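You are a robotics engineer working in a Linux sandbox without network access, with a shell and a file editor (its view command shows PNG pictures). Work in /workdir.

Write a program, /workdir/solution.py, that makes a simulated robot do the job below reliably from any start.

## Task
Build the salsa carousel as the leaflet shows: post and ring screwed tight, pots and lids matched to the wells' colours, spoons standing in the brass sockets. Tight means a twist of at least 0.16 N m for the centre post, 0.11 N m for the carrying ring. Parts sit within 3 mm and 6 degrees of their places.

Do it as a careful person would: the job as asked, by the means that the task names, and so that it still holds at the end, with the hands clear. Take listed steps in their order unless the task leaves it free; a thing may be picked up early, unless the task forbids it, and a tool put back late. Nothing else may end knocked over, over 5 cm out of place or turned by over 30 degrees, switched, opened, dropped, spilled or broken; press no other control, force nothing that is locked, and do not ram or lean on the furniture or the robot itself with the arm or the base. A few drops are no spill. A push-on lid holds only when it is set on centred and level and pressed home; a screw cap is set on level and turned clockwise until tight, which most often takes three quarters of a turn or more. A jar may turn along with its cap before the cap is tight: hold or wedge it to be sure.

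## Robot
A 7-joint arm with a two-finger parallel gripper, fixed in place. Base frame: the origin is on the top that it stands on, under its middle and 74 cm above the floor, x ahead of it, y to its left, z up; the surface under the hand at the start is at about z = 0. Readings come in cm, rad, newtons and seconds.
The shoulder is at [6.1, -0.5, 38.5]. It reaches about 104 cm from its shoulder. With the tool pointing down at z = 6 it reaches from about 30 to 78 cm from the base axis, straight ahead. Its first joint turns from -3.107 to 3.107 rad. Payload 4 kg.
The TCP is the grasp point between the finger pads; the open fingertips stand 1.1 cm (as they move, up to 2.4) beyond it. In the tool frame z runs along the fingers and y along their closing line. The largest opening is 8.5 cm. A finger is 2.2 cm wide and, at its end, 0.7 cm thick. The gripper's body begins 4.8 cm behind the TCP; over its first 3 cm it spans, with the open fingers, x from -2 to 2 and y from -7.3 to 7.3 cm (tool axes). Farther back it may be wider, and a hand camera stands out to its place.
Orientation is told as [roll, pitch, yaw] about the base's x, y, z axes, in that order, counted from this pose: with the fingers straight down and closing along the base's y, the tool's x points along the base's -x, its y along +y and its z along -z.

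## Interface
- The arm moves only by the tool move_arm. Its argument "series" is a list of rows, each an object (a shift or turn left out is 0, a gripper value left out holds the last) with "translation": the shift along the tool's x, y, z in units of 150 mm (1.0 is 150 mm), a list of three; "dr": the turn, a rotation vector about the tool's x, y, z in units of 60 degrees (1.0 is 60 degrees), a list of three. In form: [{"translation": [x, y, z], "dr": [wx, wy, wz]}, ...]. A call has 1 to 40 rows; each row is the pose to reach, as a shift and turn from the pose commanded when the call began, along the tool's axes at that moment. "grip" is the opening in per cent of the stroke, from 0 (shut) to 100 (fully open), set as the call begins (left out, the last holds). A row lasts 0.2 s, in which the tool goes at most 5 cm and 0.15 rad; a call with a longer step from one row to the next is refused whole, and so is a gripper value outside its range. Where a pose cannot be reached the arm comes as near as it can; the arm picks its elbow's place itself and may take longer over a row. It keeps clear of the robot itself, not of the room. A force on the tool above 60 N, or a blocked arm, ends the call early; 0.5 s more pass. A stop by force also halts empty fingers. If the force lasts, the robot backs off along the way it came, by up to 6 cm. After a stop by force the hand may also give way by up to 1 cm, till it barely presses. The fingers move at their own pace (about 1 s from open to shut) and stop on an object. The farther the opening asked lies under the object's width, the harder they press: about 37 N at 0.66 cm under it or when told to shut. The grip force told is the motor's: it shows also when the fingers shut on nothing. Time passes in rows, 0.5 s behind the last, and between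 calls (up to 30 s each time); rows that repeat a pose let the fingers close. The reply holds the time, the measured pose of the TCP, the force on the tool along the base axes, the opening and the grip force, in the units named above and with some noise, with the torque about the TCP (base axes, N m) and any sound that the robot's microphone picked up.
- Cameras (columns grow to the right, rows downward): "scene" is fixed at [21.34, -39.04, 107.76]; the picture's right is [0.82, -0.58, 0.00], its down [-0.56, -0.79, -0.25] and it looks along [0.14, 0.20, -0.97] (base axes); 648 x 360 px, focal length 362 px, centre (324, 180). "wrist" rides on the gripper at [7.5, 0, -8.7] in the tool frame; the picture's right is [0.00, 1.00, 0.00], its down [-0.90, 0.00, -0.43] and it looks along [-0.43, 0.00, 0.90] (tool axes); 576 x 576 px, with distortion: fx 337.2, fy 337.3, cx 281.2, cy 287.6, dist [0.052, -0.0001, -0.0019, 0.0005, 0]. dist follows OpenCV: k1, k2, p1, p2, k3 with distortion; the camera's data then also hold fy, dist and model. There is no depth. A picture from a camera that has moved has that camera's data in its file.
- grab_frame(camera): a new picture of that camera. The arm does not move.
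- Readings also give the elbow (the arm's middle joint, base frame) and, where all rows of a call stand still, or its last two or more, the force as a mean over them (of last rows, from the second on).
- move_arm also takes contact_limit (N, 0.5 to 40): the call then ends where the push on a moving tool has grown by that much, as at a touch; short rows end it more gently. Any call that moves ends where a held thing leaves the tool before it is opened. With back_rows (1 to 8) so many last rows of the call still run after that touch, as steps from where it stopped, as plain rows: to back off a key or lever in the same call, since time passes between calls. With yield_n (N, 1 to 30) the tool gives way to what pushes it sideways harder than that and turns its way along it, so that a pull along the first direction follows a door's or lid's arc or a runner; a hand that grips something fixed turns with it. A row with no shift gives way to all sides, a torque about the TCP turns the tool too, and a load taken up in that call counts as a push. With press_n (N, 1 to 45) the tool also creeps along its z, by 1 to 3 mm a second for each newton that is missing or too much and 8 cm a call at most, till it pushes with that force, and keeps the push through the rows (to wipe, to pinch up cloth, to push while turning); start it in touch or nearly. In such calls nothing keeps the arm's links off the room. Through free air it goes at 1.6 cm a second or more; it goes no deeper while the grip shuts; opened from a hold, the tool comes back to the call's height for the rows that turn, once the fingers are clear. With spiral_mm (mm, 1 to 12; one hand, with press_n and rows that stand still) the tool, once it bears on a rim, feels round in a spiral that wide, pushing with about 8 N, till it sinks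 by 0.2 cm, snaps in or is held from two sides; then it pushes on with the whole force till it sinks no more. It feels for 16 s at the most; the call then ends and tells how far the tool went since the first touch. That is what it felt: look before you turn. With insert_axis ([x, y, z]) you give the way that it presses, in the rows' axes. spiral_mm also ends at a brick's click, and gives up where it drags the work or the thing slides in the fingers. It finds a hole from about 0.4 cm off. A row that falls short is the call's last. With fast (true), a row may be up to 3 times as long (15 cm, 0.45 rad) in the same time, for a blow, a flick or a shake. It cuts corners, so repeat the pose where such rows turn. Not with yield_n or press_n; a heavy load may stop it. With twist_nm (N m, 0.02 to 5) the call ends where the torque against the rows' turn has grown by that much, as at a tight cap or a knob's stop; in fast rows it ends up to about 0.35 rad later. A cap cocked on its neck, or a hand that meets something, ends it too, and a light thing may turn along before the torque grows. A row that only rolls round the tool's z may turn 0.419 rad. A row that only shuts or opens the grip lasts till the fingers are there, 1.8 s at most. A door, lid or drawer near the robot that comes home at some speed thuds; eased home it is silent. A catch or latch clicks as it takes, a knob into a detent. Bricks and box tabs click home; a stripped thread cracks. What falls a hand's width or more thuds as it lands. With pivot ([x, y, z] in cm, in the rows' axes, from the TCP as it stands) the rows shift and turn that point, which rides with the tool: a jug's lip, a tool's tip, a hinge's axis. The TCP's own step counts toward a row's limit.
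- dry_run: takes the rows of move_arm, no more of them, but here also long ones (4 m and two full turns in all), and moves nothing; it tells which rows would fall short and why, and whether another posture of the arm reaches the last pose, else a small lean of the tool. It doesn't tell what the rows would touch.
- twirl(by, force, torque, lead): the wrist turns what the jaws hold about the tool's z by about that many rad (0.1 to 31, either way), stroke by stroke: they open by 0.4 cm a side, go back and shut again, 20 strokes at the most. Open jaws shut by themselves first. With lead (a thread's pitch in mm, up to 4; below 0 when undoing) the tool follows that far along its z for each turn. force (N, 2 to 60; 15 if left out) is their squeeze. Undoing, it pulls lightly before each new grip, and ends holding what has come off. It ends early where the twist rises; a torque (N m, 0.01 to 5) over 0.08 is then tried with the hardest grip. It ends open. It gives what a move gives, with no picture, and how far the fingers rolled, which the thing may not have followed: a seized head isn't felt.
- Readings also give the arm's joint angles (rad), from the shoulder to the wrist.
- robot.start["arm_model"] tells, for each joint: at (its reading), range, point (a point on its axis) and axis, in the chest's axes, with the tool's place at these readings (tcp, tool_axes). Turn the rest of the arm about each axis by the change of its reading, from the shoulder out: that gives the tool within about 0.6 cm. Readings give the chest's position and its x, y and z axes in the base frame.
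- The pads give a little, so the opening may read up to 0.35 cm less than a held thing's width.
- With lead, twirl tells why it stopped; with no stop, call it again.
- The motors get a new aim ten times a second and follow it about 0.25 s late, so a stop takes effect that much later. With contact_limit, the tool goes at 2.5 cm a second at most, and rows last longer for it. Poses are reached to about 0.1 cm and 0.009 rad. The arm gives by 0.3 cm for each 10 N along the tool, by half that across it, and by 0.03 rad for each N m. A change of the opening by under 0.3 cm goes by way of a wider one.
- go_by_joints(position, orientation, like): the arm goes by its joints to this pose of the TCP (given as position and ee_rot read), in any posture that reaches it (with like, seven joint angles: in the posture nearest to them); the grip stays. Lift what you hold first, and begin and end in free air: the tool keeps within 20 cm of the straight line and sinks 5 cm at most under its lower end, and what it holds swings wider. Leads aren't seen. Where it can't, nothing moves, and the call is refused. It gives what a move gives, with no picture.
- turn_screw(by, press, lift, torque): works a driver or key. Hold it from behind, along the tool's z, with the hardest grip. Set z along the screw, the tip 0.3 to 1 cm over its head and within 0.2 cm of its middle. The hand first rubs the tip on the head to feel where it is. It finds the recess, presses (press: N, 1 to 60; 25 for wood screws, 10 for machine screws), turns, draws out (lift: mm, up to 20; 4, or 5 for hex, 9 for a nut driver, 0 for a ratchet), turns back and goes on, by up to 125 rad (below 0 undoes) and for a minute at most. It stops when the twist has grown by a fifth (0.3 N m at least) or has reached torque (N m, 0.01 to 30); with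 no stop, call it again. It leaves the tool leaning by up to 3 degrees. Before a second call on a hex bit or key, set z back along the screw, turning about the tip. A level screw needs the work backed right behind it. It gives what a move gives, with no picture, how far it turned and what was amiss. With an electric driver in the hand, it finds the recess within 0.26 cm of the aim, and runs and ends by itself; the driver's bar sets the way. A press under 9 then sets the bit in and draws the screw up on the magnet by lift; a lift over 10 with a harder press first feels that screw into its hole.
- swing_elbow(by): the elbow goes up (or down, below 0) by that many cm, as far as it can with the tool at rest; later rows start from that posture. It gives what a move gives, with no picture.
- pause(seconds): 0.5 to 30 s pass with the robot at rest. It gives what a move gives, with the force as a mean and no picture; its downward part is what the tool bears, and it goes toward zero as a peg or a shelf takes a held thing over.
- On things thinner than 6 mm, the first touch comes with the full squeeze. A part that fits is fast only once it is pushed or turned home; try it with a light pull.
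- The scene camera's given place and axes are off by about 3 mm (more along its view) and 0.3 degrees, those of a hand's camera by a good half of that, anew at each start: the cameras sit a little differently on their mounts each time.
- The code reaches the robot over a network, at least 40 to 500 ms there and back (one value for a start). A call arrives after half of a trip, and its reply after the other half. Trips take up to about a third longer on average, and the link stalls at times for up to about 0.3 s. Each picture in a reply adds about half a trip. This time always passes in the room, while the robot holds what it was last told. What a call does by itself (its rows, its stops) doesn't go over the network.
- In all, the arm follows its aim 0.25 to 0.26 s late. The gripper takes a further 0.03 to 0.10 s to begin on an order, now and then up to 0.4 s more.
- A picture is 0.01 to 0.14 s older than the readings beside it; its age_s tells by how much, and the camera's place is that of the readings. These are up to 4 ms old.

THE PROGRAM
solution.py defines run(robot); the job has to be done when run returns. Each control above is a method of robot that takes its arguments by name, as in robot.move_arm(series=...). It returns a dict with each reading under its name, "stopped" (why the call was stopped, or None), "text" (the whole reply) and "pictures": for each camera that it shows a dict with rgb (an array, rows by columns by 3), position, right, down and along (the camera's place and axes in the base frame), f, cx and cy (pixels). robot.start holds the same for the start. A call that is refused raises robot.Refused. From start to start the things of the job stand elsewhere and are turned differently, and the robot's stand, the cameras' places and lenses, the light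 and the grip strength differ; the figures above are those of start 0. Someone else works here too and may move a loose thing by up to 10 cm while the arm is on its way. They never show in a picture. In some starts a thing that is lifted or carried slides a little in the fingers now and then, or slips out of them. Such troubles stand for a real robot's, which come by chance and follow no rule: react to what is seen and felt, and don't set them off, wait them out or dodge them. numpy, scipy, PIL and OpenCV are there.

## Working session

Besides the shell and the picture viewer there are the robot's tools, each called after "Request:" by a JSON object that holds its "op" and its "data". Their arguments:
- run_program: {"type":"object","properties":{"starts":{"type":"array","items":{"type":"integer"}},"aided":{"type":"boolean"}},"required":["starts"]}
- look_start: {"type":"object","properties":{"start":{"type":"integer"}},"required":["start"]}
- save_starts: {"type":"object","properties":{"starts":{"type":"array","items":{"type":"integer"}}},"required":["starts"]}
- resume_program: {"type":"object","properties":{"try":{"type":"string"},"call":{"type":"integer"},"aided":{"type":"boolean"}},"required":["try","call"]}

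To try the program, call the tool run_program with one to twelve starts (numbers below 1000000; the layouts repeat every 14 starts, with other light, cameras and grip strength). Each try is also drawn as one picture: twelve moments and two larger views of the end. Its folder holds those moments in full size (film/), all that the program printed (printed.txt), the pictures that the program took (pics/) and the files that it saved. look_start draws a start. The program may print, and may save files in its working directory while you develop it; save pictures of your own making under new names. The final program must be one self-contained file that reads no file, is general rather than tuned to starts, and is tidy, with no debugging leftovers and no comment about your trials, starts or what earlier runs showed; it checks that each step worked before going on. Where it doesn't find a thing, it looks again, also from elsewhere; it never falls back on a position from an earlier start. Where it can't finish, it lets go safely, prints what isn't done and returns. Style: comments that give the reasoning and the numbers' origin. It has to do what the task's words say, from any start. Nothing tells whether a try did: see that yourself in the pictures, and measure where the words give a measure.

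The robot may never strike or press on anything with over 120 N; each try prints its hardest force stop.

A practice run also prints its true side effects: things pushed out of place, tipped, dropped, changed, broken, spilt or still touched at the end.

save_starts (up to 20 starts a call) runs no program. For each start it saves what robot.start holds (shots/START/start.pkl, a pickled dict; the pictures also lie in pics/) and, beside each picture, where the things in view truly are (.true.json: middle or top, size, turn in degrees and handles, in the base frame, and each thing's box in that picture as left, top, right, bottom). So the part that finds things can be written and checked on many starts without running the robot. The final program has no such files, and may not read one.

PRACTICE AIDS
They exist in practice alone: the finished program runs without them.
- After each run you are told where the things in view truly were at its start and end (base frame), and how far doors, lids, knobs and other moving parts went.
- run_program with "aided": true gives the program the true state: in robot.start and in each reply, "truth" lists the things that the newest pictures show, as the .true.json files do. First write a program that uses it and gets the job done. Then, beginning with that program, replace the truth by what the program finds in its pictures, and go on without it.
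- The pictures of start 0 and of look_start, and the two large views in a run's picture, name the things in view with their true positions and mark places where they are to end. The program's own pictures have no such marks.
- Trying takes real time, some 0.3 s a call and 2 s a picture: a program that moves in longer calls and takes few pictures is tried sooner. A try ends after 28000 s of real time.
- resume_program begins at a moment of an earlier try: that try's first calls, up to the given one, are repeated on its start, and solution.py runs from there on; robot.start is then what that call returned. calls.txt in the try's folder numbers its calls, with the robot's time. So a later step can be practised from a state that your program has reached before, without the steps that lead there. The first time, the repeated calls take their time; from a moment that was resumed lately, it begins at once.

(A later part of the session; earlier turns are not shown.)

```bash
cd /workdir; ls; ls runs; wc -l src/*; cat src/m_job.py
```

```text
__pycache__
dev
pics
runs
shots
solution.py
src
start0
002_start0
003_start0
004_start0
005_start0
006_start0
007_start0
008_start0
009_start0
010_start0
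011_start0
012_start0
013_start0
013_start1
013_start10
013_start13
013_start17
013_start2
013_start21
013_start4
013_start5
013_start6
013_start8
013_start9
014_start1
015_start1
015_start2
015_start3
015_start4
016_start5
016_start6
016_start7
016_start8
016_start9
017_start2
017_start6
  107 src/a_base.py
  133 src/b_shape.py
   43 src/c_hand.py
   64 src/d_view.py
  152 src/e_fit.py
  171 src/f_parts.py
  158 src/g_detect.py
  228 src/h_arm.py
  250 src/j_world.py
  237 src/k_handling.py
  228 src/m_job.py
   71 src/z_dev.py
 1842 total


# ---------------------------------------------------------------- building the carousel

class Job(Handling):

    def __init__(self, robot):
        super().__init__(robot)
        # The leaflet's order, with each part's seat. It shows the spoons with their hollows outward.
        self.seat = {part: Seat(self.foot, upright(0, 0, z))
                     for part, z in ((self.bearing, 1.8), (self.turntable, 2.8), (self.post, 6.5), (self.ring, 15.0))}
        self.seat.update((pot, Seat(self.turntable, upright(*well[:2], 0.8))) for pot, well in zip(self.pots, WELLS))
        self.seat.update((lid, Seat(pot, upright(0, 0, 4.6))) for lid, pot in zip(self.lids, self.pots))
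        self.seat.update((spoon, Seat(self.turntable, upright(*socket[:2], 1.4, heading(socket))))
                         for spoon, socket in zip(self.spoons, SOCKETS))
        self.undone = list(self.seat)

    def seats(self, part):
        """The part's seat at the turns that it may take; the turntable at those that leave the rest in easy reach."""
        if part in self.spoons:
            return [self.seat[part]]
        seats = self.seat[part].spun()
        return sorted(seats, key=lambda seat: -self.ease_later(seat.pose))[:4] if part is self.turntable else seats

    def ease_later(self, table):
        worst = [max(ease(table * Pose(well + 5.5 * UP, hand_axes(heading(well) + PI + turn, -0.2)))
                     for turn in (-0.5, 0, 0.5)) for well in WELLS]
        for spoon, turn in itertools.product(self.spoons, (0, PI)):
            worst.append(max(min(ease(spoon.pose * spin(turn) * grip), ease(table * self.seat[spoon].offset * grip))
                             for grip in spoon.grips[::3]))
        return min(worst)

    # Screwing

    def turn(self, part, angle, **options):
        """Turns the held part about its axis; below 0 is clockwise, which tightens."""
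        arm, count = self.arm, int(abs(angle) / 0.13) + 1
        axis = Pose(arm.aim(part.offset.p))
        return arm.rows([axis * spin(angle * (k + 1) / count) * axis.inv() * arm.aim for k in range(count)],
                        touching=True, **options)

    def stroke(self, part):
        """Turns as far as the wrist goes, pressing lightly; tells how far, and whether the part still runs free."""
        before = self.arm.pose
        # Running free takes under 0.05 N m.
        free = self.turn(part, -np.clip(self.arm.joints[6] + 2.5, 0.3, 2.6), press_n=4.5, twist_nm=0.08)
        return self.arm.pose.angle(before), free

    def wind_back(self, part):
        """Opens, turns the hand back (by half a turn for the flat ring) and grips again on the spindle's axis."""
        arm = self.arm
        arm.grip(2 * part.radius + 1.3)
        arm.raise_elbow()
        turn = 2.5 - arm.joints[6] if part.alike == ROUND else PI
        start = Pose(flat(self.foot.pose.p) + arm.aim.p[2] * UP, hand_axes(arm.aim.yaw + PI))
        arm.settle(start)
        for shares in np.linspace(0, 1, 17)[1:].reshape(2, -1):
            arm.rows([Pose(start.p, rot_z(share * turn) @ start.R) for share in shares])
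        arm.settle(Pose(start.p, rot_z(turn) @ start.R))
        arm.grip(0)
        part.offset = Pose(part.offset.p * UP, part.offset.R)

    def tighten(self, part):
        """Turns on in small steps till the twist is 30 % over the task's; tells whether it came tight."""
        twists = []
        for _ in range(20):
            self.turn(part, -0.04)
            twists.append(self.arm.twist(4))
            if len(twists) > 1 and np.mean(twists[-2:]) > 1.3 * part.torque:
                return True
            if len(twists) > 4 and np.mean(twists[-2:]) < 0.04:
                return False
        return np.mean(twists[-5:]) > 1.1 * part.torque  # a weak grip slips before that

    def start_thread(self, part):
        turned, free = self.stroke(part)
        if not free:
            self.turn(part, min(turned + 0.3, 2.9))
            raise Trouble('it went on crooked')

    def screw(self, part):
        """Screws the held part down and tight. Both threads take about four turns."""
        free = True
        for _ in range(30):
            if self.arm.joints[6] < -1.7:
                self.wind_back(part)
            if free:
                free = self.stroke(part)[1]
            elif self.tighten(part):
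                return
            else:
                free = True
        raise Trouble('it does not come tight')

    # Checking

    def misfit(self, part, pose):
        """How far a pose is from the part's seat, as a share of the 3 mm and 6 degrees that the task allows."""
        off = self.seat[part].pose.inv() * pose
        gauge = np.minimum(part.middle, 3.5)  # a spoon may lean in its socket, so it is judged lower down
        turn = off.angle(Pose()) if part in self.spoons else off.tilt
        return max(np.linalg.norm(off(gauge) - gauge) / 0.3, turn / np.radians(6))

    def seated(self, part, views):
        others = self.others(part)
        pose = fit_any_turn(views, part, part.pose, others).pose if part in self.spoons else part.pose
        found = fit_freely(views, part, pose, others)
        return found.support > 0.6 and self.misfit(part, found.pose) < 1

    def verify(self, part):
        """Checks a part that has just been let go; one view tells depth poorly, so in doubt from all round."""
        views = [self.look()]
        self.confirm(self.foot, views)
        if not self.seated(part, views):
            views = self.look_round(part.pose(part.middle), max(24, part.pose.p[2] + 14))
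            self.confirm(self.foot, views)
            if not self.seated(part, views):
                part.lose()
                raise Trouble('it is not in its seat')

    def inspect(self):
        """A last look from all round. The bearing can't be seen, but it sets the turntable's height."""
        views = self.look_round(self.foot.pose.p + 9 * UP, 27)
        self.confirm(self.foot, views)
        self.undone = [part for part in self.seat if part is not self.bearing and not self.seated(part, views)]
        for part in reversed(self.undone):
            part.lose()

    # The steps

    def find_lost(self):
        for part in self.kit:
            if part.offset is None:
                # A part that sits down in a seat rests on nothing that the search knows of.
                seats = self.spoon_holes() if part in self.spoons else [self.seat[part]] * (part in self.seat)
                guesses = [seat.pose * spin(turn) for seat in seats if seat.base.pose for turn in (0, PI / 2)]
                self.locate(part, guesses + [part.last] * bool(part.last))

    def set_aside(self, part):
        self.take(part)
        self.lift(part)
        self.put_down(part)
        self.find_lost()

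    def make_way(self):
        """Moves aside what stands where the turntable is drawn out to, or where it is to end."""
        for part in self.small:
            places = self.foot.pose.p, self.turntable.pose.p + way_out(self.turntable)
            apart = min(np.linalg.norm(flat(part.pose.p - place)) for place in places)
            if part.base is None and apart < self.turntable.radius + part.radius + 0.3:
                self.set_aside(part)

    def fit_part(self, part):
        for _ in range(4):
            if part.fallen:
                self.set_aside(part)
        if part.fallen:
            raise Trouble('it does not stay upright')
        if part is self.turntable:
            self.make_way()
        seat = self.seat[part]
        # It may have dropped into its seat, or have been left there. What is on its thread must not be lifted.
        there = self.misfit(part, part.pose) < (3 if part.torque else 1)
        if part.torque or not there:
            self.take(part, self.seats(part))
        if not there:
            self.lift(part)
            self.set_in(part, self.seats(part))
            if part.torque:
                self.start_thread(part)
        try:
            if part.torque:
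                self.screw(part)
        finally:
            if part.pose:
                turn = 0 if part in self.spoons else part.pose.yaw - seat.pose.yaw
                self.let_go(part, seat.pose * spin(turn), seat.base)
        self.verify(part)

    def recover(self):
        """Frees the hand, finds what has got lost, and makes sure of the carousel's place."""
        if self.arm.load:
            self.put_down(self.arm.load)
        else:
            self.back_off()
        self.find_lost()
        self.confirm(self.foot, [self.look(self.viewpoint(self.foot.pose.p, 24, self.arm.joints[6] + PI))])

    def persist(self, name, action):
        for attempt in range(8):
            try:
                if attempt:
                    self.recover()
                self.find_lost()
                return action()
            except Trouble as trouble:
                print('%s: %s' % (name, trouble))
        raise Trouble('giving up on the ' + name)

    def build(self):
        self.survey()
        for _ in range(3):
            while self.undone:
                self.persist(self.undone[0].name, lambda: self.fit_part(self.undone[0]))
                del self.undone[0]
            self.persist('last check', self.inspect)
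            if not self.undone:
                return

    def stand_clear(self):
        try:
            if self.arm.load:
                self.put_down(self.arm.load)
        except Trouble:
            self.arm.shift(-self.arm.aim.p[2] * UP, step=0.5, contact_limit=4, touching=True)
            self.arm.load = None
        self.back_off()
        self.arm.rise_to(30)


def run(robot):
    job = Job(robot)
    for action in job.build, job.stand_clear:
        try:
            action()
        except Trouble as trouble:
            print(trouble)
    print('Not done: ' + ', '.join(part.name for part in job.undone) if job.undone else 'The carousel is built.')
```

```bash
cd /workdir; ls runs/017_start2 runs/017_start6; grep -n "INSPECT" runs/017_start*/log.txt; cat src/z_dev.py
```

```text
runs/017_start2:
calls.txt
film
film.png
log.txt
pics
printed.txt
solution.py
views.pkl

runs/017_start6:
calls.txt
film
film.png
log.txt
pics
printed.txt
solution.py
views.pkl
runs/017_start2/log.txt:705:INSPECT 
runs/017_start6/log.txt:672:INSPECT 

# ======== development harness (not in the final program)
import pickle, time, traceback
_log=open('log.txt','w'); _views=[]; _S=dict(n=0,truth=None,job=None,tag='')
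def _p(*a): print(*a,file=_log,flush=True)
def _r(x,n=2): return str(np.round(np.asarray(x,float),n).tolist()).replace(' ','')
class _Robot:
    def __init__(s,r): s._r=r; s.start=r.start; s.Refused=r.Refused
    def __getattr__(s,name):
        f=getattr(s._r,name)
        def g(**kw):
            o=f(**kw); _S['n']+=1
            if name=='grab_frame':
                _S['truth']=o.get('truth'); a=_S['job'].arm; p=dict(o['pictures']['wrist'])
                p['rgb']=cv2.imencode('.png',p['rgb'])[1]
                _views.append((f"{_S['n']}_{_S['tag']}",p,dict({k:v for k,v in a.reply.items() if k not in('pictures','text','arm_model')},truth=_S['truth'],mount=a.mount.copy())))
                _p('  c',_S['n'],'look'); return o
            opts={k:(round(v,1) if isinstance(v,float) else v) for k,v in kw.items() if k!='series'}
            std=('stopped in','mean force','clock','position','ee_rot','ft_force','wrist_torque','gripper_width','grasp_force','joint a','elbow','joints allow','chest')
            ex=' | '.join(l for l in o['text'].split('\n') if not l.startswith(std))
            _p('  c',_S['n'],name[:5],len(kw.get('series',())),opts or '',_r(o['position']),_r(o['ee_rot']),'F',_r(o.get('mean force',o['ft_force']),1),'T',o['wrist_torque'][2],'w',o['gripper_width'],'j',_r(o['joint angles'][2:3]+o['joint angles'][4:],1),'t',o['clock'],('STOP '+o['stopped'][11:110]) if o['stopped'] else '',ex[:200])
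            return o
        return g
print=lambda *a,_o=print,**k:(_p('PRINT',*a),_o(*a)) if 'file' not in k else _o(*a,**k)
_KEY={'foot':'carousel foot','leaflet':'salsa carousel leaflet'}
def _err(part):
    if not _S['truth'] or not part.pose: return ''
    key=_KEY.get(part.name) or ('salsa pot' if part.name.endswith('pot') else 'pot lid' if part.name.endswith('lid') else 'salsa spoon' if part.name[-1].isdigit() else part.name)
    mid=part.pose((0,0,5.4 if key=='salsa spoon' else part.skin[:,2].max()/2))
    T=[t for t in _S['truth'] if t['name']==key]
    if not T: return 'unseen'
    t=min(T,key=lambda t:np.linalg.norm(t['centre']-mid)); e=mid-t['centre']
    y='' if part.alike==ROUND else ' yaw %.1f'%np.degrees(wrap((part.pose.yaw-np.radians(t['yaw'])-{'turntable':PI/2,'salsa spoon':-PI/2}.get(key,0))*part.alike)/part.alike)
    return f"err {_r(e)}{y} tilt {np.degrees(part.pose.tilt):.1f}/{t['tilt']}"+(' BIG' if np.abs(e[:2]).max()>0.25 else '')
_fit=fit; _fits=[]
def fit(*a,**k):
    r=_fit(*a,**k); _fits.append(r); return r
def _fs():
    s=' '.join('%.2f/%d'%(r.support,r.count) for r in (_fits if len(_fits)<4 else [_fits[0],max(_fits,key=lambda r:r.support),_fits[-1]]))+(' (%d fits)'%len(_fits) if len(_fits)>3 else ''); _fits.clear(); return s
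def _wrap(cls,name,after=False):
    f=getattr(cls,name)
    def g(self,*a,**k):
        part=a[0] if a and isinstance(a[0],Part) else None
        if not after:
            _p(name.upper(),part.name if part else ''); _S['tag']=name+'_'+(part.name.replace(' ','') if part else '')
        else: _fits.clear()
        try: r=f(self,*a,**k)
        except Trouble as e:
            if after: _p('  !!',name,repr(e),_fs())
            raise
        if after:
            if name=='confirm' and (part is self.foot or part.rides_on(self.foot) and part not in self.spoons) and self.mounted(): part=self.turntable
            x=''
            if name=='seated': x='misfit %.2f off %s'%(self.misfit(part,_fits[-1].pose),_r((part.pose.inv()*_fits[-1].pose)(part.middle)-part.middle))
            if name=='search': x='worth %.2f'%r[0]+(' at %s tilt %.0f'%(_r(r[1](part.middle)),np.degrees(r[1].tilt)) if r[1] else '')
            _p(' ',name,part.name if part else '',r if isinstance(r,(bool,np.bool_)) else '',_fs(),x,_r(part.pose.p) if part and part.pose else '',_err(part) if part else '',
                     'hand '+_r(part.offset.p)+_r(part.offset.R[:,2],3) if part and part.base is self.arm else '', _r(self.arm.mount,4) if name=='calibrate' else '')
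        return r
    setattr(cls,name,g)
for _n in ('survey','take','lift','set_in','screw','tighten','let_go','locate','verify','put_down','recover','inspect','stand_clear'): _wrap(Job,_n)
for _n in ('confirm','measure_held','find','calibrate','seated','search','locate'): _wrap(Job,_n,True)
_init=Job.__init__
def _i(self,robot): _S['job']=self; _init(self,robot)
Job.__init__=_i
_run=run
def run(robot):
    t=time.time()
    try: globals().get('_experiment',_run)(_Robot(robot))
    except Exception: traceback.print_exc(); _p(traceback.format_exc())
    finally:
        pickle.dump(_views,open('views.pkl','wb')); print('calls',_S['n'],'pics',len(_views),'real %.0f cpu %.0f'%(time.time()-t,time.process_time()))
```

```bash
cd /workdir; cat src/a_base.py src/b_shape.py src/c_hand.py src/d_view.py
```

```text
import collections
import copy
import functools
import itertools

import cv2
import numpy as np
from scipy.spatial.transform import Rotation
from scipy.stats import qmc

PI = np.pi
UP = np.array([0.0, 0.0, 1.0])
TOOL_DOWN = np.diag([-1.0, 1.0, -1.0])  # the tool's axes at roll = pitch = yaw = 0


# ---------------------------------------------------------------- poses

def rot(vector):
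    return cv2.Rodrigues(np.asarray(vector, float))[0]


def rotvec(matrix):
    return Rotation.from_matrix(matrix).as_rotvec()


def rot_z(angle):
    return rot([0.0, 0.0, angle])


def wrap(angle):
    return (angle + PI) % (2 * PI) - PI


def unit(vector):
    return vector / np.maximum(np.linalg.norm(vector, axis=-1, keepdims=True), 1e-12)


def heading(vector):
    return np.arctan2(vector[1], vector[0])


def level(angle):
    return np.array([np.cos(angle), np.sin(angle), 0.0])


def swing(a, b):
    """The shortest turn that takes direction a to direction b, as a rotation vector."""
    axis = np.cross(a, b)
    return unit(axis) * np.arctan2(np.linalg.norm(axis), a @ b)


class Pose:
    """A place p and axes R. a * b chains poses, a(points) maps points, a + v shifts in the base frame."""

    def __init__(self, p=(0, 0, 0), R=np.eye(3)):
        self.p, self.R = np.array(p, float), np.array(R, float)

    def __mul__(self, other):
        return Pose(self(other.p), self.R @ other.R)

    def __add__(self, shift):
        return Pose(self.p + shift, self.R)

    def __call__(self, points):
        return np.asarray(points, float) @ self.R.T + self.p

    def inv(self):
        return Pose(-self.R.T @ self.p, self.R.T)

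    def nudged(self, twist):
        """Shifted by twist[:3] along its own axes and turned by twist[3:] about them."""
        return self * Pose(twist[:3], rot(twist[3:]))

    def toward(self, other, share):
        return Pose(self.p + share * (other.p - self.p), self.R @ rot(share * rotvec(self.R.T @ other.R)))

    def distance(self, other):
        return np.linalg.norm(other.p - self.p)

    def angle(self, other):
        return np.arccos(np.clip((np.sum(self.R * other.R) - 1) / 2, -1, 1))

    @property
    def yaw(self):
        return heading(self.R[:, 0])

    @property
    def tilt(self):
        return np.arccos(np.clip(self.R[2, 2], -1, 1))


def upright(x, y, z=0.0, yaw=0.0):
    return Pose((x, y, z), rot_z(yaw))


def spin(angle):
    return Pose(R=rot_z(angle))


def flat(point):
    return point * (1, 1, 0)


def best(options):
    """The option whose first item, its worth, is highest."""
    return max(options, key=lambda option: option[0])


# ---------------------------------------------------------------- shapes

MESH = 0.4  # cm between the points that stand for a surface


def circle(r, z, count=None):
    count = count or max(8, int(2 * PI * r / 0.25))
    a = (np.arange(count) + 0.5) * 2 * PI / count
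    return np.c_[r * np.cos(a), r * np.sin(a), np.full(count, z)]


class Lathe:
    """A turned body. Its profile of (r, z) runs outward along the bottom, up, and inward over the top."""

    CELL = 0.02

    def __init__(self, profile, at=(0, 0, 0), axes=np.eye(3), crease=0.6):
        self.profile = np.array(profile, float)
        self.at, self.axes = np.array(at, float), np.array(axes, float)
        self.back = np.linalg.inv(self.axes)
        self.runs = np.roll(self.profile, -1, 0) - self.profile
        self.normals = unit(self.runs[:, ::-1] * [1, -1])
        bend = np.arctan2(self.runs[:, 1], self.runs[:, 0])
        self.sharp = wrap(bend - np.roll(bend, 1)) > crease
        self.low, high = self.profile[:, 1].min(), self.profile[:, 1].max()
        wide = self.profile[:, 0].max()
        self.middle = self.outward([0, 0, (self.low + high) / 2])
        self.reach = np.hypot(wide, (high - self.low) / 2) * np.linalg.norm(self.axes, 2)
        # The section, shrunk a little so that a ray that grazes the body counts as free.
        section = np.zeros((int((high - self.low) / self.CELL) + 5, int(wide / self.CELL) + 3), np.uint8)
        cv2.fillPoly(section, [np.int32(np.round((self.profile - [0, self.low]) / self.CELL + [0, 2]))], 1)
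        self.section = cv2.erode(section, np.ones((5, 5), np.uint8)).astype(bool)

    def outward(self, points):
        return np.asarray(points, float) @ self.axes.T + self.at

    def holds(self, points):
        q = (points - self.at) @ self.back.T
        row = np.clip((q[..., 2] - self.low) / self.CELL + 2.5, 0, self.section.shape[0] - 1)
        col = np.minimum(np.hypot(q[..., 0], q[..., 1]) / self.CELL + 0.5, self.section.shape[1] - 1)
        return self.section[row.astype(int), col.astype(int)]

    def edges(self, eye):
        """Points on the creases and on the outline as seen from eye, and the edges' directions there."""
        eye = self.back @ (eye - self.at)
        points, ways = [], []
        for k, ((r, z), (nr, nz)) in enumerate(zip(self.profile, self.normals)):
            if r > 0:
                ring = circle(r, z)
                out, rise = ring[:, :2] @ eye[:2] / r - r, eye[2] - z
                front, before = nr * out + nz * rise > 0, self.normals[k - 1] @ [out, rise + 0 * out] > 0
                ring = ring[(front | before) if self.sharp[k] else (front != before)]
                points.append(ring)
                ways.append(np.cross(UP, ring))
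            # A cone's outline lies at the two bearings where its normal is square to the line of sight.
            dr, dz = self.runs[k]
            if abs(nr) > 1e-3 and r + r + dr > 0:
                cosine = (r - nz * (eye[2] - z) / nr) / max(np.hypot(*eye[:2]), 1e-6)
                count = int(np.ceil(np.hypot(dr, dz) / 0.25))
                for side in (1, -1) if abs(cosine) < 1 else ():
                    e = level(heading(eye) + side * np.arccos(cosine))
                    way = e * dr + UP * dz
                    points.append(e * r + UP * z + np.outer((np.arange(count) + 0.5) / count, way))
                    ways.append(np.tile(way, (count, 1)))
        return self.outward(np.vstack(points)), unit(np.vstack(ways) @ self.axes.T)

    def skin(self):
        """Points all over the surface."""
        return self.outward(np.vstack([circle(*(start + t * run), max(4, int(2 * PI * (start + t * run)[0] / MESH)))
                                       for start, run in zip(self.profile, self.runs)
                                       for t in np.arange(0, 1, 1 / np.ceil(np.linalg.norm(run) / MESH + 1e-6))]))


class Mark(Lathe):
    """A painted circle or the mouth of a recess: an edge without a body."""

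    def __init__(self, r, z, at=(0, 0, 0)):
        super().__init__([(r, z - 0.01), (r, z), (r - 0.01, z)], at)
        self.sharp = np.array([False, True, False])

    def edges(self, eye):
        ring = circle(*self.profile[1])
        return self.outward(ring), unit(np.cross(UP, ring))


class Box:
    def __init__(self, low, high):
        low, high = np.array(low, float), np.array(high, float)
        self.middle, self.half = (low + high) / 2, (high - low) / 2
        self.reach = np.linalg.norm(self.half)

    def holds(self, points):
        return np.all(np.abs(points - self.middle) < self.half - 0.04, -1)

    def edges(self, eye):
        points, ways = [], []
        for k in range(3):
            along = np.arange(0.12 - self.half[k], self.half[k], 0.25)
            for signs in ((0, 1, 1), (0, 1, -1), (0, -1, 1), (0, -1, -1)):
                points.append(self.middle + np.roll(signs, k) * self.half + np.outer(along, np.eye(3)[k]))
                ways.append(np.tile(np.eye(3)[k], (len(along), 1)))
        return np.vstack(points), np.vstack(ways)

    def skin(self):
        grid = np.stack(np.meshgrid(*[np.linspace(-h, h, int(2 * h / MESH) + 2) for h in self.half]), -1)
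        grid = grid.reshape(-1, 3)
        return self.middle + grid[np.any(np.abs(grid) > self.half - 1e-6, 1)]


def edges_of(bodies, eye):
    return map(np.vstack, zip(*[body.edges(eye) for body in bodies]))


def hidden(points, eye, things):
    """Which points lie behind one of the (bodies, pose) things, by walking along the lines of sight."""
    result = np.zeros(len(points), bool)
    for bodies, pose in things:
        local = pose.inv()
        start = local(points)
        rays = unit(local(eye) - start)
        for body in bodies:
            if isinstance(body, Mark):
                continue
            ahead = np.sum((body.middle - start) * rays, 1)
            chord2 = body.reach ** 2 - np.sum((body.middle - start) ** 2, 1) + ahead ** 2
            chord = np.sqrt(np.maximum(chord2, 0))
            near = np.flatnonzero((chord2 > 0) & (ahead + chord > 0) & ~result)
            if len(near):
                steps = np.maximum(ahead - chord, 0.1)[near, None] + np.arange(0, 2 * body.reach, 0.16)
                result[near] = body.holds(start[near, None] + steps[..., None] * rays[near, None]).any(1)
    return result


# ---------------------------------------------------------------- the hand

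def fingertip(width):
    """How far the fingertips stand beyond the TCP: they swing on 5.7 cm links, from 2.4 shut to 1.1 open."""
    return 2.4 - 5.7 + np.sqrt(5.7 ** 2 - max(width / 2 - 0.63, 0) ** 2)


def hand_prisms(width):
    """The gripper as convex (y, z) outlines, each with its half thickness along the tool's x."""
    y, tip = width / 2, fingertip(width)
    angle = np.arcsin(min((y - 0.57) / 5.75, 1)) + 0.1
    knuckle = np.array([3.06, -8.35]) + 3.17 * level(0.68 - angle)[:2]
    side = [([(y, tip), (y + 0.75, tip), (y + 1.4, tip - 2.2), (y + 1.4, tip - 3.75), (y, tip - 3.75)], 1.1),
            ([(y + 0.1, tip - 3.75), (y + 1.4, tip - 3.2), (y + 3.2, tip - 4.8), knuckle + (0.7, 0),
              (3.0, -9.0), (0.6, -7.7)], 1.95)]
    palm = np.array([(-3.7, -6.3), (3.7, -6.3), (3.7, -14), (-3.7, -14)]), 3.5
    return [(np.array(outline) * (s, 1), half) for outline, half in side for s in (1, -1)] + [palm]


def hand_corners(width):
    return [np.vstack([np.c_[np.full(len(outline), x), outline] for x in (-half, half)])
            for outline, half in hand_prisms(width)]


@functools.lru_cache(None)
def hand_skin(width):
    """Points on the fingers, the palm, the last link and the camera, in the tool's axes."""
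    points = []
    for outline, half in hand_prisms(width)[:-1]:
        for a, b in zip(outline, np.roll(outline, -1, 0)):
            yz = np.linspace(a, b, int(np.linalg.norm(b - a) / 0.6) + 2)
            points += [np.c_[np.full(len(yz), x), yz] for x in np.linspace(-half, half, int(half / 0.3) + 2)]
    points += [circle(r, z, 24) for r, z in ((0.8, -6.3), (1.8, -6.3), (2.8, -6.3), (3.6, -6.6), (3.8, -8), (3.8, -10))]
    points += [circle(4.6, z, 24) for z in range(-14, -34, -3)]
    points.append(Box((3, -4.6, -12), (10, 4.6, -7.5)).skin()[::5])
    return np.vstack(points)


def hand_axes(yaw, pitch=0.0):
    """Fingers down, closing across yaw; the camera stands out against yaw. Pitch leans the hand toward yaw."""
    return rot_z(yaw) @ rot([0, pitch, 0]) @ TOOL_DOWN



# ---------------------------------------------------------------- pictures

def sample(image, uv):
    flat = np.float32(uv).reshape(-1, 2)
    padded = np.zeros((-(-len(flat) // 1024) * 1024, 2), np.float32)  # remap takes no maps over 32767 long
    padded[:len(flat)] = flat
    found = cv2.remap(image, padded.reshape(-1, 1024, 2), None, cv2.INTER_LINEAR, borderMode=cv2.BORDER_CONSTANT)
    return found.reshape((-1,) + image.shape[2:])[:len(flat)].reshape(uv.shape[:-1] + image.shape[2:])


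def camera_of(picture):
    u, _, vt = np.linalg.svd(np.array([picture['right'], picture['down'], picture['along']], float).T)
    return Pose(picture['position'], u @ vt)


class View:
    """A picture of the wrist camera, freed of its lens's distortion.

    mount is the correction of the camera's given place, shared by all views. free marks what the hand doesn't hide.
    """

    def __init__(self, picture, tool, width, mount):
        self.given, self.tool, self.mount = camera_of(picture), tool, mount
        self.lens = np.array([[picture['f'], 0, picture['cx']], [0, picture.get('fy', picture['f']), picture['cy']],
                              [0, 0, 1]])
        rgb = np.float32(picture['rgb'])
        maps = cv2.initUndistortRectifyMap(self.lens, np.array(picture.get('dist', np.zeros(5)), float), None,
                                           self.lens, rgb.shape[1::-1], cv2.CV_32FC1)
        self.soft = np.maximum(cv2.remap(cv2.GaussianBlur(rgb, (0, 0), 0.6), *maps, cv2.INTER_LANCZOS4), 0)
        hand = cv2.remap(np.zeros(rgb.shape[:2], np.uint8), *maps, cv2.INTER_NEAREST, borderValue=1)
        for corners in hand_corners(width):
            corners[:, 2] = np.maximum(corners[:, 2], -8.0)  # the rest lies behind the camera
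            cv2.fillConvexPoly(hand, cv2.convexHull(np.int32(np.clip(self.project(tool(corners)), -3000, 3000))), 1)
        hand[[0, -1]] = hand[:, [0, -1]] = 1
        self.free = np.float32(1 - cv2.dilate(hand, np.ones((9, 9), np.uint8)))
        self.paints = None

    @property
    def camera(self):
        return self.given.nudged(self.mount)

    def project(self, points):
        q = self.camera.inv()(points) @ self.lens.T
        return q[..., :2] / np.maximum(q[..., 2:], 1e-3)

    def pixels(self, places, points):
        """The flat index of the pixel of each place + each point. What is out of view falls on the picture's border."""
        camera, (height, width) = self.camera, self.free.shape
        a, b = (np.float32(self.lens @ (array @ camera.R).T) for array in (places - camera.p, points))
        scale = 1 / np.maximum(a[2, :, None] + b[2], 1e-3)
        u, v = (np.int32(np.clip((a[k, :, None] + b[k]) * scale + 0.5, 0, end - 1))
                for k, end in enumerate((width, height)))
        return v * width + u

    def shows(self, points):
        return sample(self.free, self.project(points)) > 0.99

    def from_hand(self):
        """The same view in the tool's axes."""
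        view = copy.copy(self)
        view.given = self.tool.inv() * self.given
        return view
```

```bash
cd /workdir; cat src/e_fit.py src/f_parts.py
```

```text
# ---------------------------------------------------------------- fitting shapes to edges

class Trace:
    """The edges that a shape at a pose should show in a view, and the picture's contrast across each of them."""

    STEP = 0.5   # pixels between samples across an edge
    FAINT = 0.012  # change of log brightness per pixel: about twice what wood grain gives

    def __init__(self, view, bodies, pose, others, span):
        self.view = view
        eye = view.camera.p
        points, ways = edges_of(bodies, pose.inv()(eye))
        keep = np.flatnonzero(view.shows(pose(points)))
        keep = keep[~hidden(pose(points[keep]), eye, [(bodies, pose)] + list(others))]
        self.points, ways = points[keep], ways[keep]
        self.uv = view.project(pose(self.points))
        along = view.project(pose(self.points + 0.05 * ways)) - self.uv
        # An edge that runs along the line of sight is short in the picture and counts for little.
        self.weight = np.minimum(np.linalg.norm(along, axis=1) * 5 / 3.0, 1)
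        along = unit(along)
        self.normal = along[:, ::-1] * (1, -1)
        self.offsets = np.arange(-span - 1, span + 1.1, self.STEP)
        if not len(keep):
            self.contrast = np.zeros((0, len(self.offsets)))
            return
        line = self.uv[:, None] + self.offsets[:, None] * self.normal[:, None]
        strip = sum(sample(view.soft, line + t * along[:, None]) for t in (-1.2, 0, 1.2)) / 3
        self.contrast = np.linalg.norm(np.gradient(strip, self.STEP, axis=1), axis=2) / np.sqrt(3)
        # Taken as a share of the brightness there, an edge is as strong in the shade as in the light.
        self.contrast *= (sample(view.free, line) > 0.99) / (strip.mean((1, 2))[:, None] + 30)

    def shift(self, pose):
        """How many pixels each edge point moves across its edge when the shape takes this pose."""
        return np.sum((self.view.project(pose(self.points)) - self.uv) * self.normal, 1)

    def support(self, shifts):
        """How much edge there is at these shifts; the last axis runs over the points."""
        c = self.contrast
        crest = c - 0.35 * (np.roll(c, 4, 1) + np.roll(c, -4, 1))  # favours sharp edges over shading
        worth = np.clip(crest, 0, None)
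        worth = worth / (worth + 2 * self.FAINT) * self.weight[:, None]
        worth[:, [0, -1]] = 0
        index = np.clip(np.rint((shifts - self.offsets[0]) / self.STEP), 0, len(self.offsets) - 1).astype(int)
        return worth[np.arange(len(c)), index].sum(-1)

    def crests(self, within):
        """For each point the sub-pixel place of the best edge within so many pixels, and the trust in it."""
        c = self.contrast
        peak = np.zeros_like(c)
        peak[:, 1:-1] = c[:, 1:-1] * (c[:, 1:-1] >= c[:, :-2]) * (c[:, 1:-1] > c[:, 2:]) * (c[:, :-2] * c[:, 2:] > 0)
        rank = np.sqrt(peak) * (peak > self.FAINT) * np.clip(1 - (self.offsets / within) ** 2 / 2, 0, None)
        rows, k = np.arange(len(c)), np.clip(rank.argmax(1), 1, c.shape[1] - 2)
        left, top, right = c[rows, k - 1], c[rows, k], c[rows, k + 1]
        place = self.offsets[k] + self.STEP * np.clip((left - right) / (2 * (left + right - 2 * top) - 1e-9), -1, 1)
        return place, (rank[rows, k] > 0) * top / (top + 2 * self.FAINT) * self.weight


def solve(residuals, prior, scales):
    """Robust Gauss-Newton from zero. residuals(x) gives (pixels, trust); prior is the spread expected of x.

    In each round, residuals over that round's scale count for less.
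    """
    x = np.zeros(len(prior))
    r, trust = residuals(x)
    jacobian = np.array([(residuals(step)[0] - r) / 1e-4 for step in np.eye(len(x)) * 1e-4]).T
    for scale in scales:
        weight = trust / (1 + ((r + jacobian @ x) / scale) ** 2)
        x = -np.linalg.solve(jacobian.T * weight @ jacobian + np.diag(np.asarray(prior, float) ** -2.0),
                             jacobian.T * weight @ r)
    return x


def twists(pose, frame, spans):
    """Moves of a part along and about the axes of frame, by spans (x, y, z, then the turns), in its own axes."""
    local = frame.inv() * pose
    moves = np.diag(np.array(spans, float))[np.flatnonzero(spans)]
    return np.c_[(moves[:, :3] + np.cross(moves[:, 3:], local.p)) @ local.R, moves[:, 3:] @ local.R]


Fit = collections.namedtuple('Fit', 'pose support count')


def fit(views, bodies, pose, spans, frame=None, others=()):
    """Moves a shape onto the edges in the views, searching within spans along and about the axes of frame.

    The result tells what share of its visible edges the pictures bear out, and how many points of them are in view.
    """
    free = twists(pose, frame or Pose(pose.p), spans)

    def traces(span):
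        made = [Trace(view, bodies, pose, others, span) for view in views]
        return [trace for trace in made if len(trace.points) > 3]

    def slopes(trace):
        return np.array([trace.shift(pose.nudged(1e-3 * twist)) * 1e3 for twist in free])

    # Coarse: score a spread of moves against the contrast profiles, twice, the second time more finely.
    spread = qmc.Halton(len(free), scramble=False).random(500 * len(free)) * 2 - 1
    spread[0] = 0
    nearest = min(np.linalg.norm(view.camera.p - pose(bodies[0].middle)) for view in views)
    for scale in 1.0, 0.3:
        seen = traces(min(40.0, 3 + scale * 450 / nearest * max(*spans[:3], 4 * max(spans[3:]))))
        if not seen:
            return Fit(pose, 0.0, 0)
        score = sum(trace.support(scale * spread @ slopes(trace)) for trace in seen)
        pose = pose.nudged(scale * spread[np.argmax(score * (1 - 0.03 * scale * np.sum(spread ** 2, 1)))] @ free)
    # Fine: least squares on the nearest crests.
    for within in 2.0, 1.2:
        seen = traces(3)
        if not seen:
            return Fit(pose, 0.0, 0)
        place, trust = map(np.concatenate, zip(*[trace.crests(within) for trace in seen]))

        def residuals(x):
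            return np.concatenate([trace.shift(pose.nudged(x @ free)) for trace in seen]) - place, trust

        x = solve(residuals, np.full(len(free), 0.5), [0.6] * 4)
        left = residuals(x)[0]
        pose = pose.nudged(x @ free)
    weight = np.concatenate([trace.weight for trace in seen])
    return Fit(pose, np.average((trust > 0) & (np.abs(left) < 0.9), weights=weight), weight.sum())


def calibrate(views, things):
    """Corrects the camera's mount, shared by the views, together with the places of the (bodies, pose) things."""
    mount, poses = views[0].mount, [pose for _, pose in things]
    slide = np.eye(6)[[0, 1, 5]]
    for slack in 0.9, 0.25:
        # Each view is first fitted by itself, so that the right edges are matched however far off the mount is.
        seen = []
        for (k, (bodies, _)), view in itertools.product(enumerate(things), views):
            others = things[:k] + things[k + 1:]
            alone = fit([view], bodies, poses[k], (slack, slack, 0, 0, 0, 0), others=others)
            if alone.support > 0.6 and alone.count > 25:
                seen.append((k, Trace(view, bodies, alone.pose, others, 4)))
        if not seen:
            break
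        place, trust = map(np.concatenate, zip(*[trace.crests(1.5) for _, trace in seen]))
        before = mount.copy()

        def placed(x):
            mount[:] = before + x[:6]
            return [pose.nudged(step @ slide) for pose, step in zip(poses, x[6:].reshape(-1, 3))]

        def residuals(x):
            moved = placed(x)
            return np.concatenate([trace.shift(moved[k]) for k, trace in seen]) - place, trust

        prior = [0.2] * 3 + [0.005] * 3 + [0.3, 0.3, 0.02] * len(things)
        poses = placed(solve(residuals, prior, np.geomspace(30, 0.6, 12)))
    return poses

# ---------------------------------------------------------------- the kit

WOOD, DARK, WHITE, BROWN, RED, GREEN, YELLOW, CLAY, OPEN = (1 << k for k in range(9))
COLOURS = {'yellow': YELLOW, 'red': RED, 'green': GREEN}  # the order of the wells, anticlockwise
WELLS = [6.2 * level(k * 2 * PI / 3) for k in range(3)]   # in the turntable's axes, x toward the yellow well
SOCKETS = [7.4 * level((k + 0.5) * 2 * PI / 3) for k in range(3)]
ROUND = 24                                                 # a round part is tried at so many turns
LEANS = (0, -0.1, -0.2, -0.3, 0.15)                        # pitches of the hand that keep it off the post
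ANY_TILT = np.linspace(0, PI, 13)
LONG_TILT = np.r_[0, PI / 2 + 0.15 * np.arange(-6, 6)]     # a long thin thing stands, lies or leans low
HOLES = [np.array([x, 0.0, 0.0]) for x in (-6, 0, 6)]     # in the spoon block


def rings(*sizes, count=12):
    return np.vstack([circle(r, z, count) for r, z in sizes])


def row_of(xs, ys, z):
    return np.array([(x, y, z) for x in xs for y in ys], float)


class Part:
    """A thing of the kit: origin in the middle of its underside, z up. Sizes are in cm, from close-up pictures.

    probes: (paints, points) where the upright part shows one of these paints, or none of them if negative.
    paints: what it may look like from any side.     alike: how many turns about z look the same.
    tilts: the tilts at which it may come to rest.    steady: the tilt from which it drops back upright.
    height, girth: where it is gripped from above, across one of the yaws, and how wide it is there.
    waist: the same two for a grip from the side.     depth: from first overlapping its seat till it rests there.
    travel, torque: how far its thread then draws it down, and the twist that the task calls tight.
    """

    def __init__(self, name, bodies, probes, paints, alike=ROUND, tilts=(0,), steady=0.0,
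                 height=0.0, girth=0.0, yaws=(0,), pitches=(0,), waist=None, depth=0.0, travel=0.0, torque=0.0):
        self.name, self.bodies, self.probes, self.paints, self.alike = name, bodies, probes, paints, alike
        self.tilts, self.steady, self.girth, self.waist, self.depth = tilts, steady, girth, waist, depth
        self.travel, self.torque = travel, torque
        self.grips = [Pose((0, 0, height), hand_axes(yaw, pitch)) for yaw in yaws for pitch in pitches]
        self.skin = np.vstack([body.skin() for body in bodies if not isinstance(body, Mark)])
        self.radius = np.hypot(self.skin[:, 0], self.skin[:, 1]).max()
        self.middle = self.skin[:, 2].max() / 2 * UP
        self.size = max(self.radius, self.middle[2])
        self.base = self.offset = None  # what carries it (None: nothing that moves), and its pose on that
        self.last = None                # where it was before it got lost

    @property
    def pose(self):
        if self.base is None or self.offset is None:
            return self.offset
        return self.base.pose and self.base.pose * self.offset

    @property
    def fallen(self):
        """Whether it tilts too far to be gripped from above."""
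        return bool(self.waist) and self.pose.tilt > 0.45

    def put(self, pose, base=None):
        self.base, self.offset = base, base.pose.inv() * pose if base else pose

    def lose(self):
        self.last, self.base, self.offset = self.pose or self.last, None, None

    def rides_on(self, other):
        return isinstance(self.base, Part) and (self.base is other or self.base.rides_on(other))

    def spins(self):
        return [spin(k * 2 * PI / self.alike) for k in range(self.alike)]

    def attitudes(self):
        """The ways it may stand or lie, so closely spaced that its ends move by some 7 mm from one to the next."""
        for tilt in self.tilts:
            ways = np.linspace(0, 2 * PI, int(2 * PI * abs(np.sin(tilt)) * self.size / 0.7) + 1, False)
            turns = (0, PI / 2) if tilt else np.arange(0, 2 * PI / self.alike, 0.7 / self.radius)
            for way, turn in itertools.product(ways, (0,) if self.alike == ROUND else turns):
                yield rot_z(way) @ rot([0, tilt, 0]) @ rot_z(turn)


def make_foot():
    disc = Lathe([(0, 0), (7.8, 0), (7.98, 0.4), (7.98, 1.15), (7.7, 1.35), (0, 1.8)], crease=PI)
    spindle = Lathe([(0, 1.5), (0.6, 1.5), (0.6, 6.53), (0.39, 6.63), (0.39, 7.7), (0.3, 7.8), (0, 7.8)], crease=1)
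    probes = [(DARK, rings((4, 1.6), (7.3, 1.4))), (-DARK, rings((9, 0.5), count=24))]
    return Part('foot', [disc, spindle], probes, DARK)


def make_bearing():
    body = Lathe([(0.65, 0), (2.32, 0), (2.37, 0.05), (2.37, 0.95), (2.32, 1), (0.65, 1)], crease=1)
    probes = [(YELLOW, rings((1.2, 1), (1.9, 1))), (-YELLOW, rings((3, 0.5))), (-YELLOW, rings((0.15, 1), count=4))]
    return Part('bearing ring', [body], probes, YELLOW, tilts=ANY_TILT[:7], steady=1.0,
                height=2.4, girth=4.7, waist=(0.5, 4.7), depth=6.0)


def make_turntable():
    bodies = [Lathe([(0.65, 0), (9.7, 0), (9.81, 0.15), (9.81, 1.38), (9.7, 1.48), (0.65, 1.48)], crease=1.2),
              Lathe([(0.63, 1.2), (1.77, 1.2), (1.77, 3.61), (0.63, 3.61)])]
    bodies += [Mark(r, 1.48, well) for well in WELLS for r in (3.2, 2.51)]
    bodies += [Lathe([(0.56, 1.2), (0.89, 1.2), (0.89, 3.86), (0.56, 3.86)], socket) for socket in SOCKETS]
    probes = [(BROWN, rings((1.2, 3.6), (9.4, 1.4))), (-BROWN, rings((11, 0.7), count=18))]
    probes += [(paint, rings((2.8, 1.5), (1.2, 1.2), count=6) + well) for paint, well in zip(COLOURS.values(), WELLS)]
    return Part('turntable', bodies, probes, BROWN | RED | GREEN | YELLOW, alike=1, tilts=np.arange(12) * 0.07,
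                height=4.2, girth=3.5, yaws=np.arange(24) * PI / 12, depth=5.0)


def make_post():
    wood = Lathe([(0, 0), (1.48, 0), (1.5, 1.69), (1.08, 2.42), (1.08, 3.63), (1.39, 5.1), (1.4, 7.62), (1.09, 8.57),
                  (0, 8.57)])
    stud = Lathe([(0, 8.3), (0.29, 8.3), (0.29, 9.42), (0.22, 9.54), (0, 9.54)], crease=PI)
    probes = [(WHITE, rings((0.08, 9.3), count=3)), (WOOD, rings((0.9, 8), (0.9, 5), (1, 1), count=6)),
              (WOOD, rings((2.5, 0)))]
    return Part('centre post', [wood, stud], probes, WOOD, tilts=LONG_TILT, steady=0.12,
                height=7.2, girth=2.8, waist=(6.3, 2.8), depth=0.8, travel=0.5, torque=0.16)


def make_ring():
    base = Lathe([(0, 0), (1.08, 0), (1.08, 1.23), (0.35, 1.8), (0, 1.8)])
    on_edge = rot([PI / 2, 0, 0])  # the loop stands in the part's xz plane
    loop = Lathe(circle(0.29, 0, 12)[:, :2] + (1.68, 0), (0, 0, 3.36), on_edge)
    probes = [(YELLOW, rings((0.5, 1.2), count=6)), (YELLOW, circle(1.68, 0, 12) @ on_edge.T + 3.36 * UP),
              (WOOD, rings((2.0, 0), (2.8, 0)))]
    return Part('carrying ring', [base, loop], probes, YELLOW, alike=2, tilts=ANY_TILT[:10], steady=0.25,
                height=4.2, girth=0.6, waist=(3.36, 3.9), depth=0.65, travel=0.4, torque=0.11)


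def make_pot(colour):
    body = Lathe([(0, 0), (2.28, 0), (2.28, 0.65), (2.9, 1.9), (3.0, 2.5), (2.93, 4.4), (2.99, 5.26), (2.64, 5.26),
                  (2.64, 2.8), (1.8, 0.8), (0, 0.8)], crease=1.7)
    paint = COLOURS[colour]
    probes = [(CLAY, rings((1, 5.2), (2.1, 5.2), count=8)), (-CLAY, rings((3.4, 5.2))),
              (paint, rings((2.87, 5.2), count=24))]
    return Part(colour + ' pot', [body, Mark(2.64, 5.26), Mark(2.99, 3.29), Mark(2.96, 4.07)], probes, paint | CLAY,
                tilts=ANY_TILT, steady=0.4, height=4.6, girth=5.9, pitches=LEANS, waist=(3.2, 5.9), depth=0.7)


def make_lid(colour):
    body = Lathe([(0, 0), (2.4, 0), (2.4, 0.69), (2.98, 0.69), (2.98, 0.99), (0.7, 1.76), (0.65, 2.2), (0.88, 2.37),
                  (0.88, 3.26), (0.7, 3.42), (0, 3.42)], crease=1.4)
    paint = COLOURS[colour]
    probes = [(paint, rings((1.6, 1.5), (2.6, 1.1))), (WOOD, rings((3.8, 0.6))),
              (paint, rings((0.2, 1.7), (0.3, 3.2), count=4))]
    return Part(colour + ' lid', [body], probes, paint, tilts=ANY_TILT, steady=0.9,
                height=4.2, girth=1.75, pitches=LEANS, waist=(0.85, 5.9), depth=0.7)


def make_block():
    bodies = [Box((-8, -1.8, 0), (8, 1.8, 3))] + [Mark(0.55, 3, hole) for hole in HOLES]
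    along = np.linspace(-7.3, 7.3, 9)
    probes = [(BROWN, row_of(along, (-1.2, 1.2), 3)), (WOOD, row_of(along, (-3.8, 3.8), 1)),
              (WOOD, row_of((-10, 10), (-1.5, 0, 1.5), 1))]
    return Part('spoon block', bodies, probes, BROWN, alike=2)


def make_spoon(number):
    """The bowl is hollow toward the part's x."""
    handle = Lathe([(0, 0), (0.5, 0), (0.5, 7.58), (0, 7.58)])
    bowl = Lathe([(0, -0.77), (0.56, -0.77), (1.14, -0.5), (1.4, 0), (0, 0)], (0.385, 0, 9.46),
                 [(0, 0, 1), (1, 0, 0), (0, 1.27, 0)], crease=1)
    return Part('spoon %d' % number, [handle, bowl], [], WOOD, alike=1, tilts=LONG_TILT, steady=0.1,
                height=10.9, girth=0.8, yaws=(PI / 2, -PI / 2), pitches=(0, -0.25, 0.25), waist=(6.0, 1.0),
                depth=2.45)


def make_leaflet():
    """An A3 page on a stand; the origin is in the middle of its foot and it leans back toward y by 27 degrees."""
    along = np.linspace(-20.3, 20.3, 15)
    margins = np.vstack([row_of((-20.6, 20.6), (0.51 * z,), z) for z in (2, 4, 6, 8)])
    page = Part('leaflet', [Box((-21, 0, 0), (21, 19.3, 0.5))],
                [(WHITE, row_of(along, (0.25,), 0.5)), (WOOD, row_of(along, (-1.2,), 0)), (WHITE, margins),
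                 (-WHITE, row_of((-22.5, 22.5), (0, 0.5, 1), 0.3))], WHITE, alike=1)
    page.skin[:, 2] = np.minimum(page.skin[:, 1] / 0.47 + 1, 27)
    return page
```

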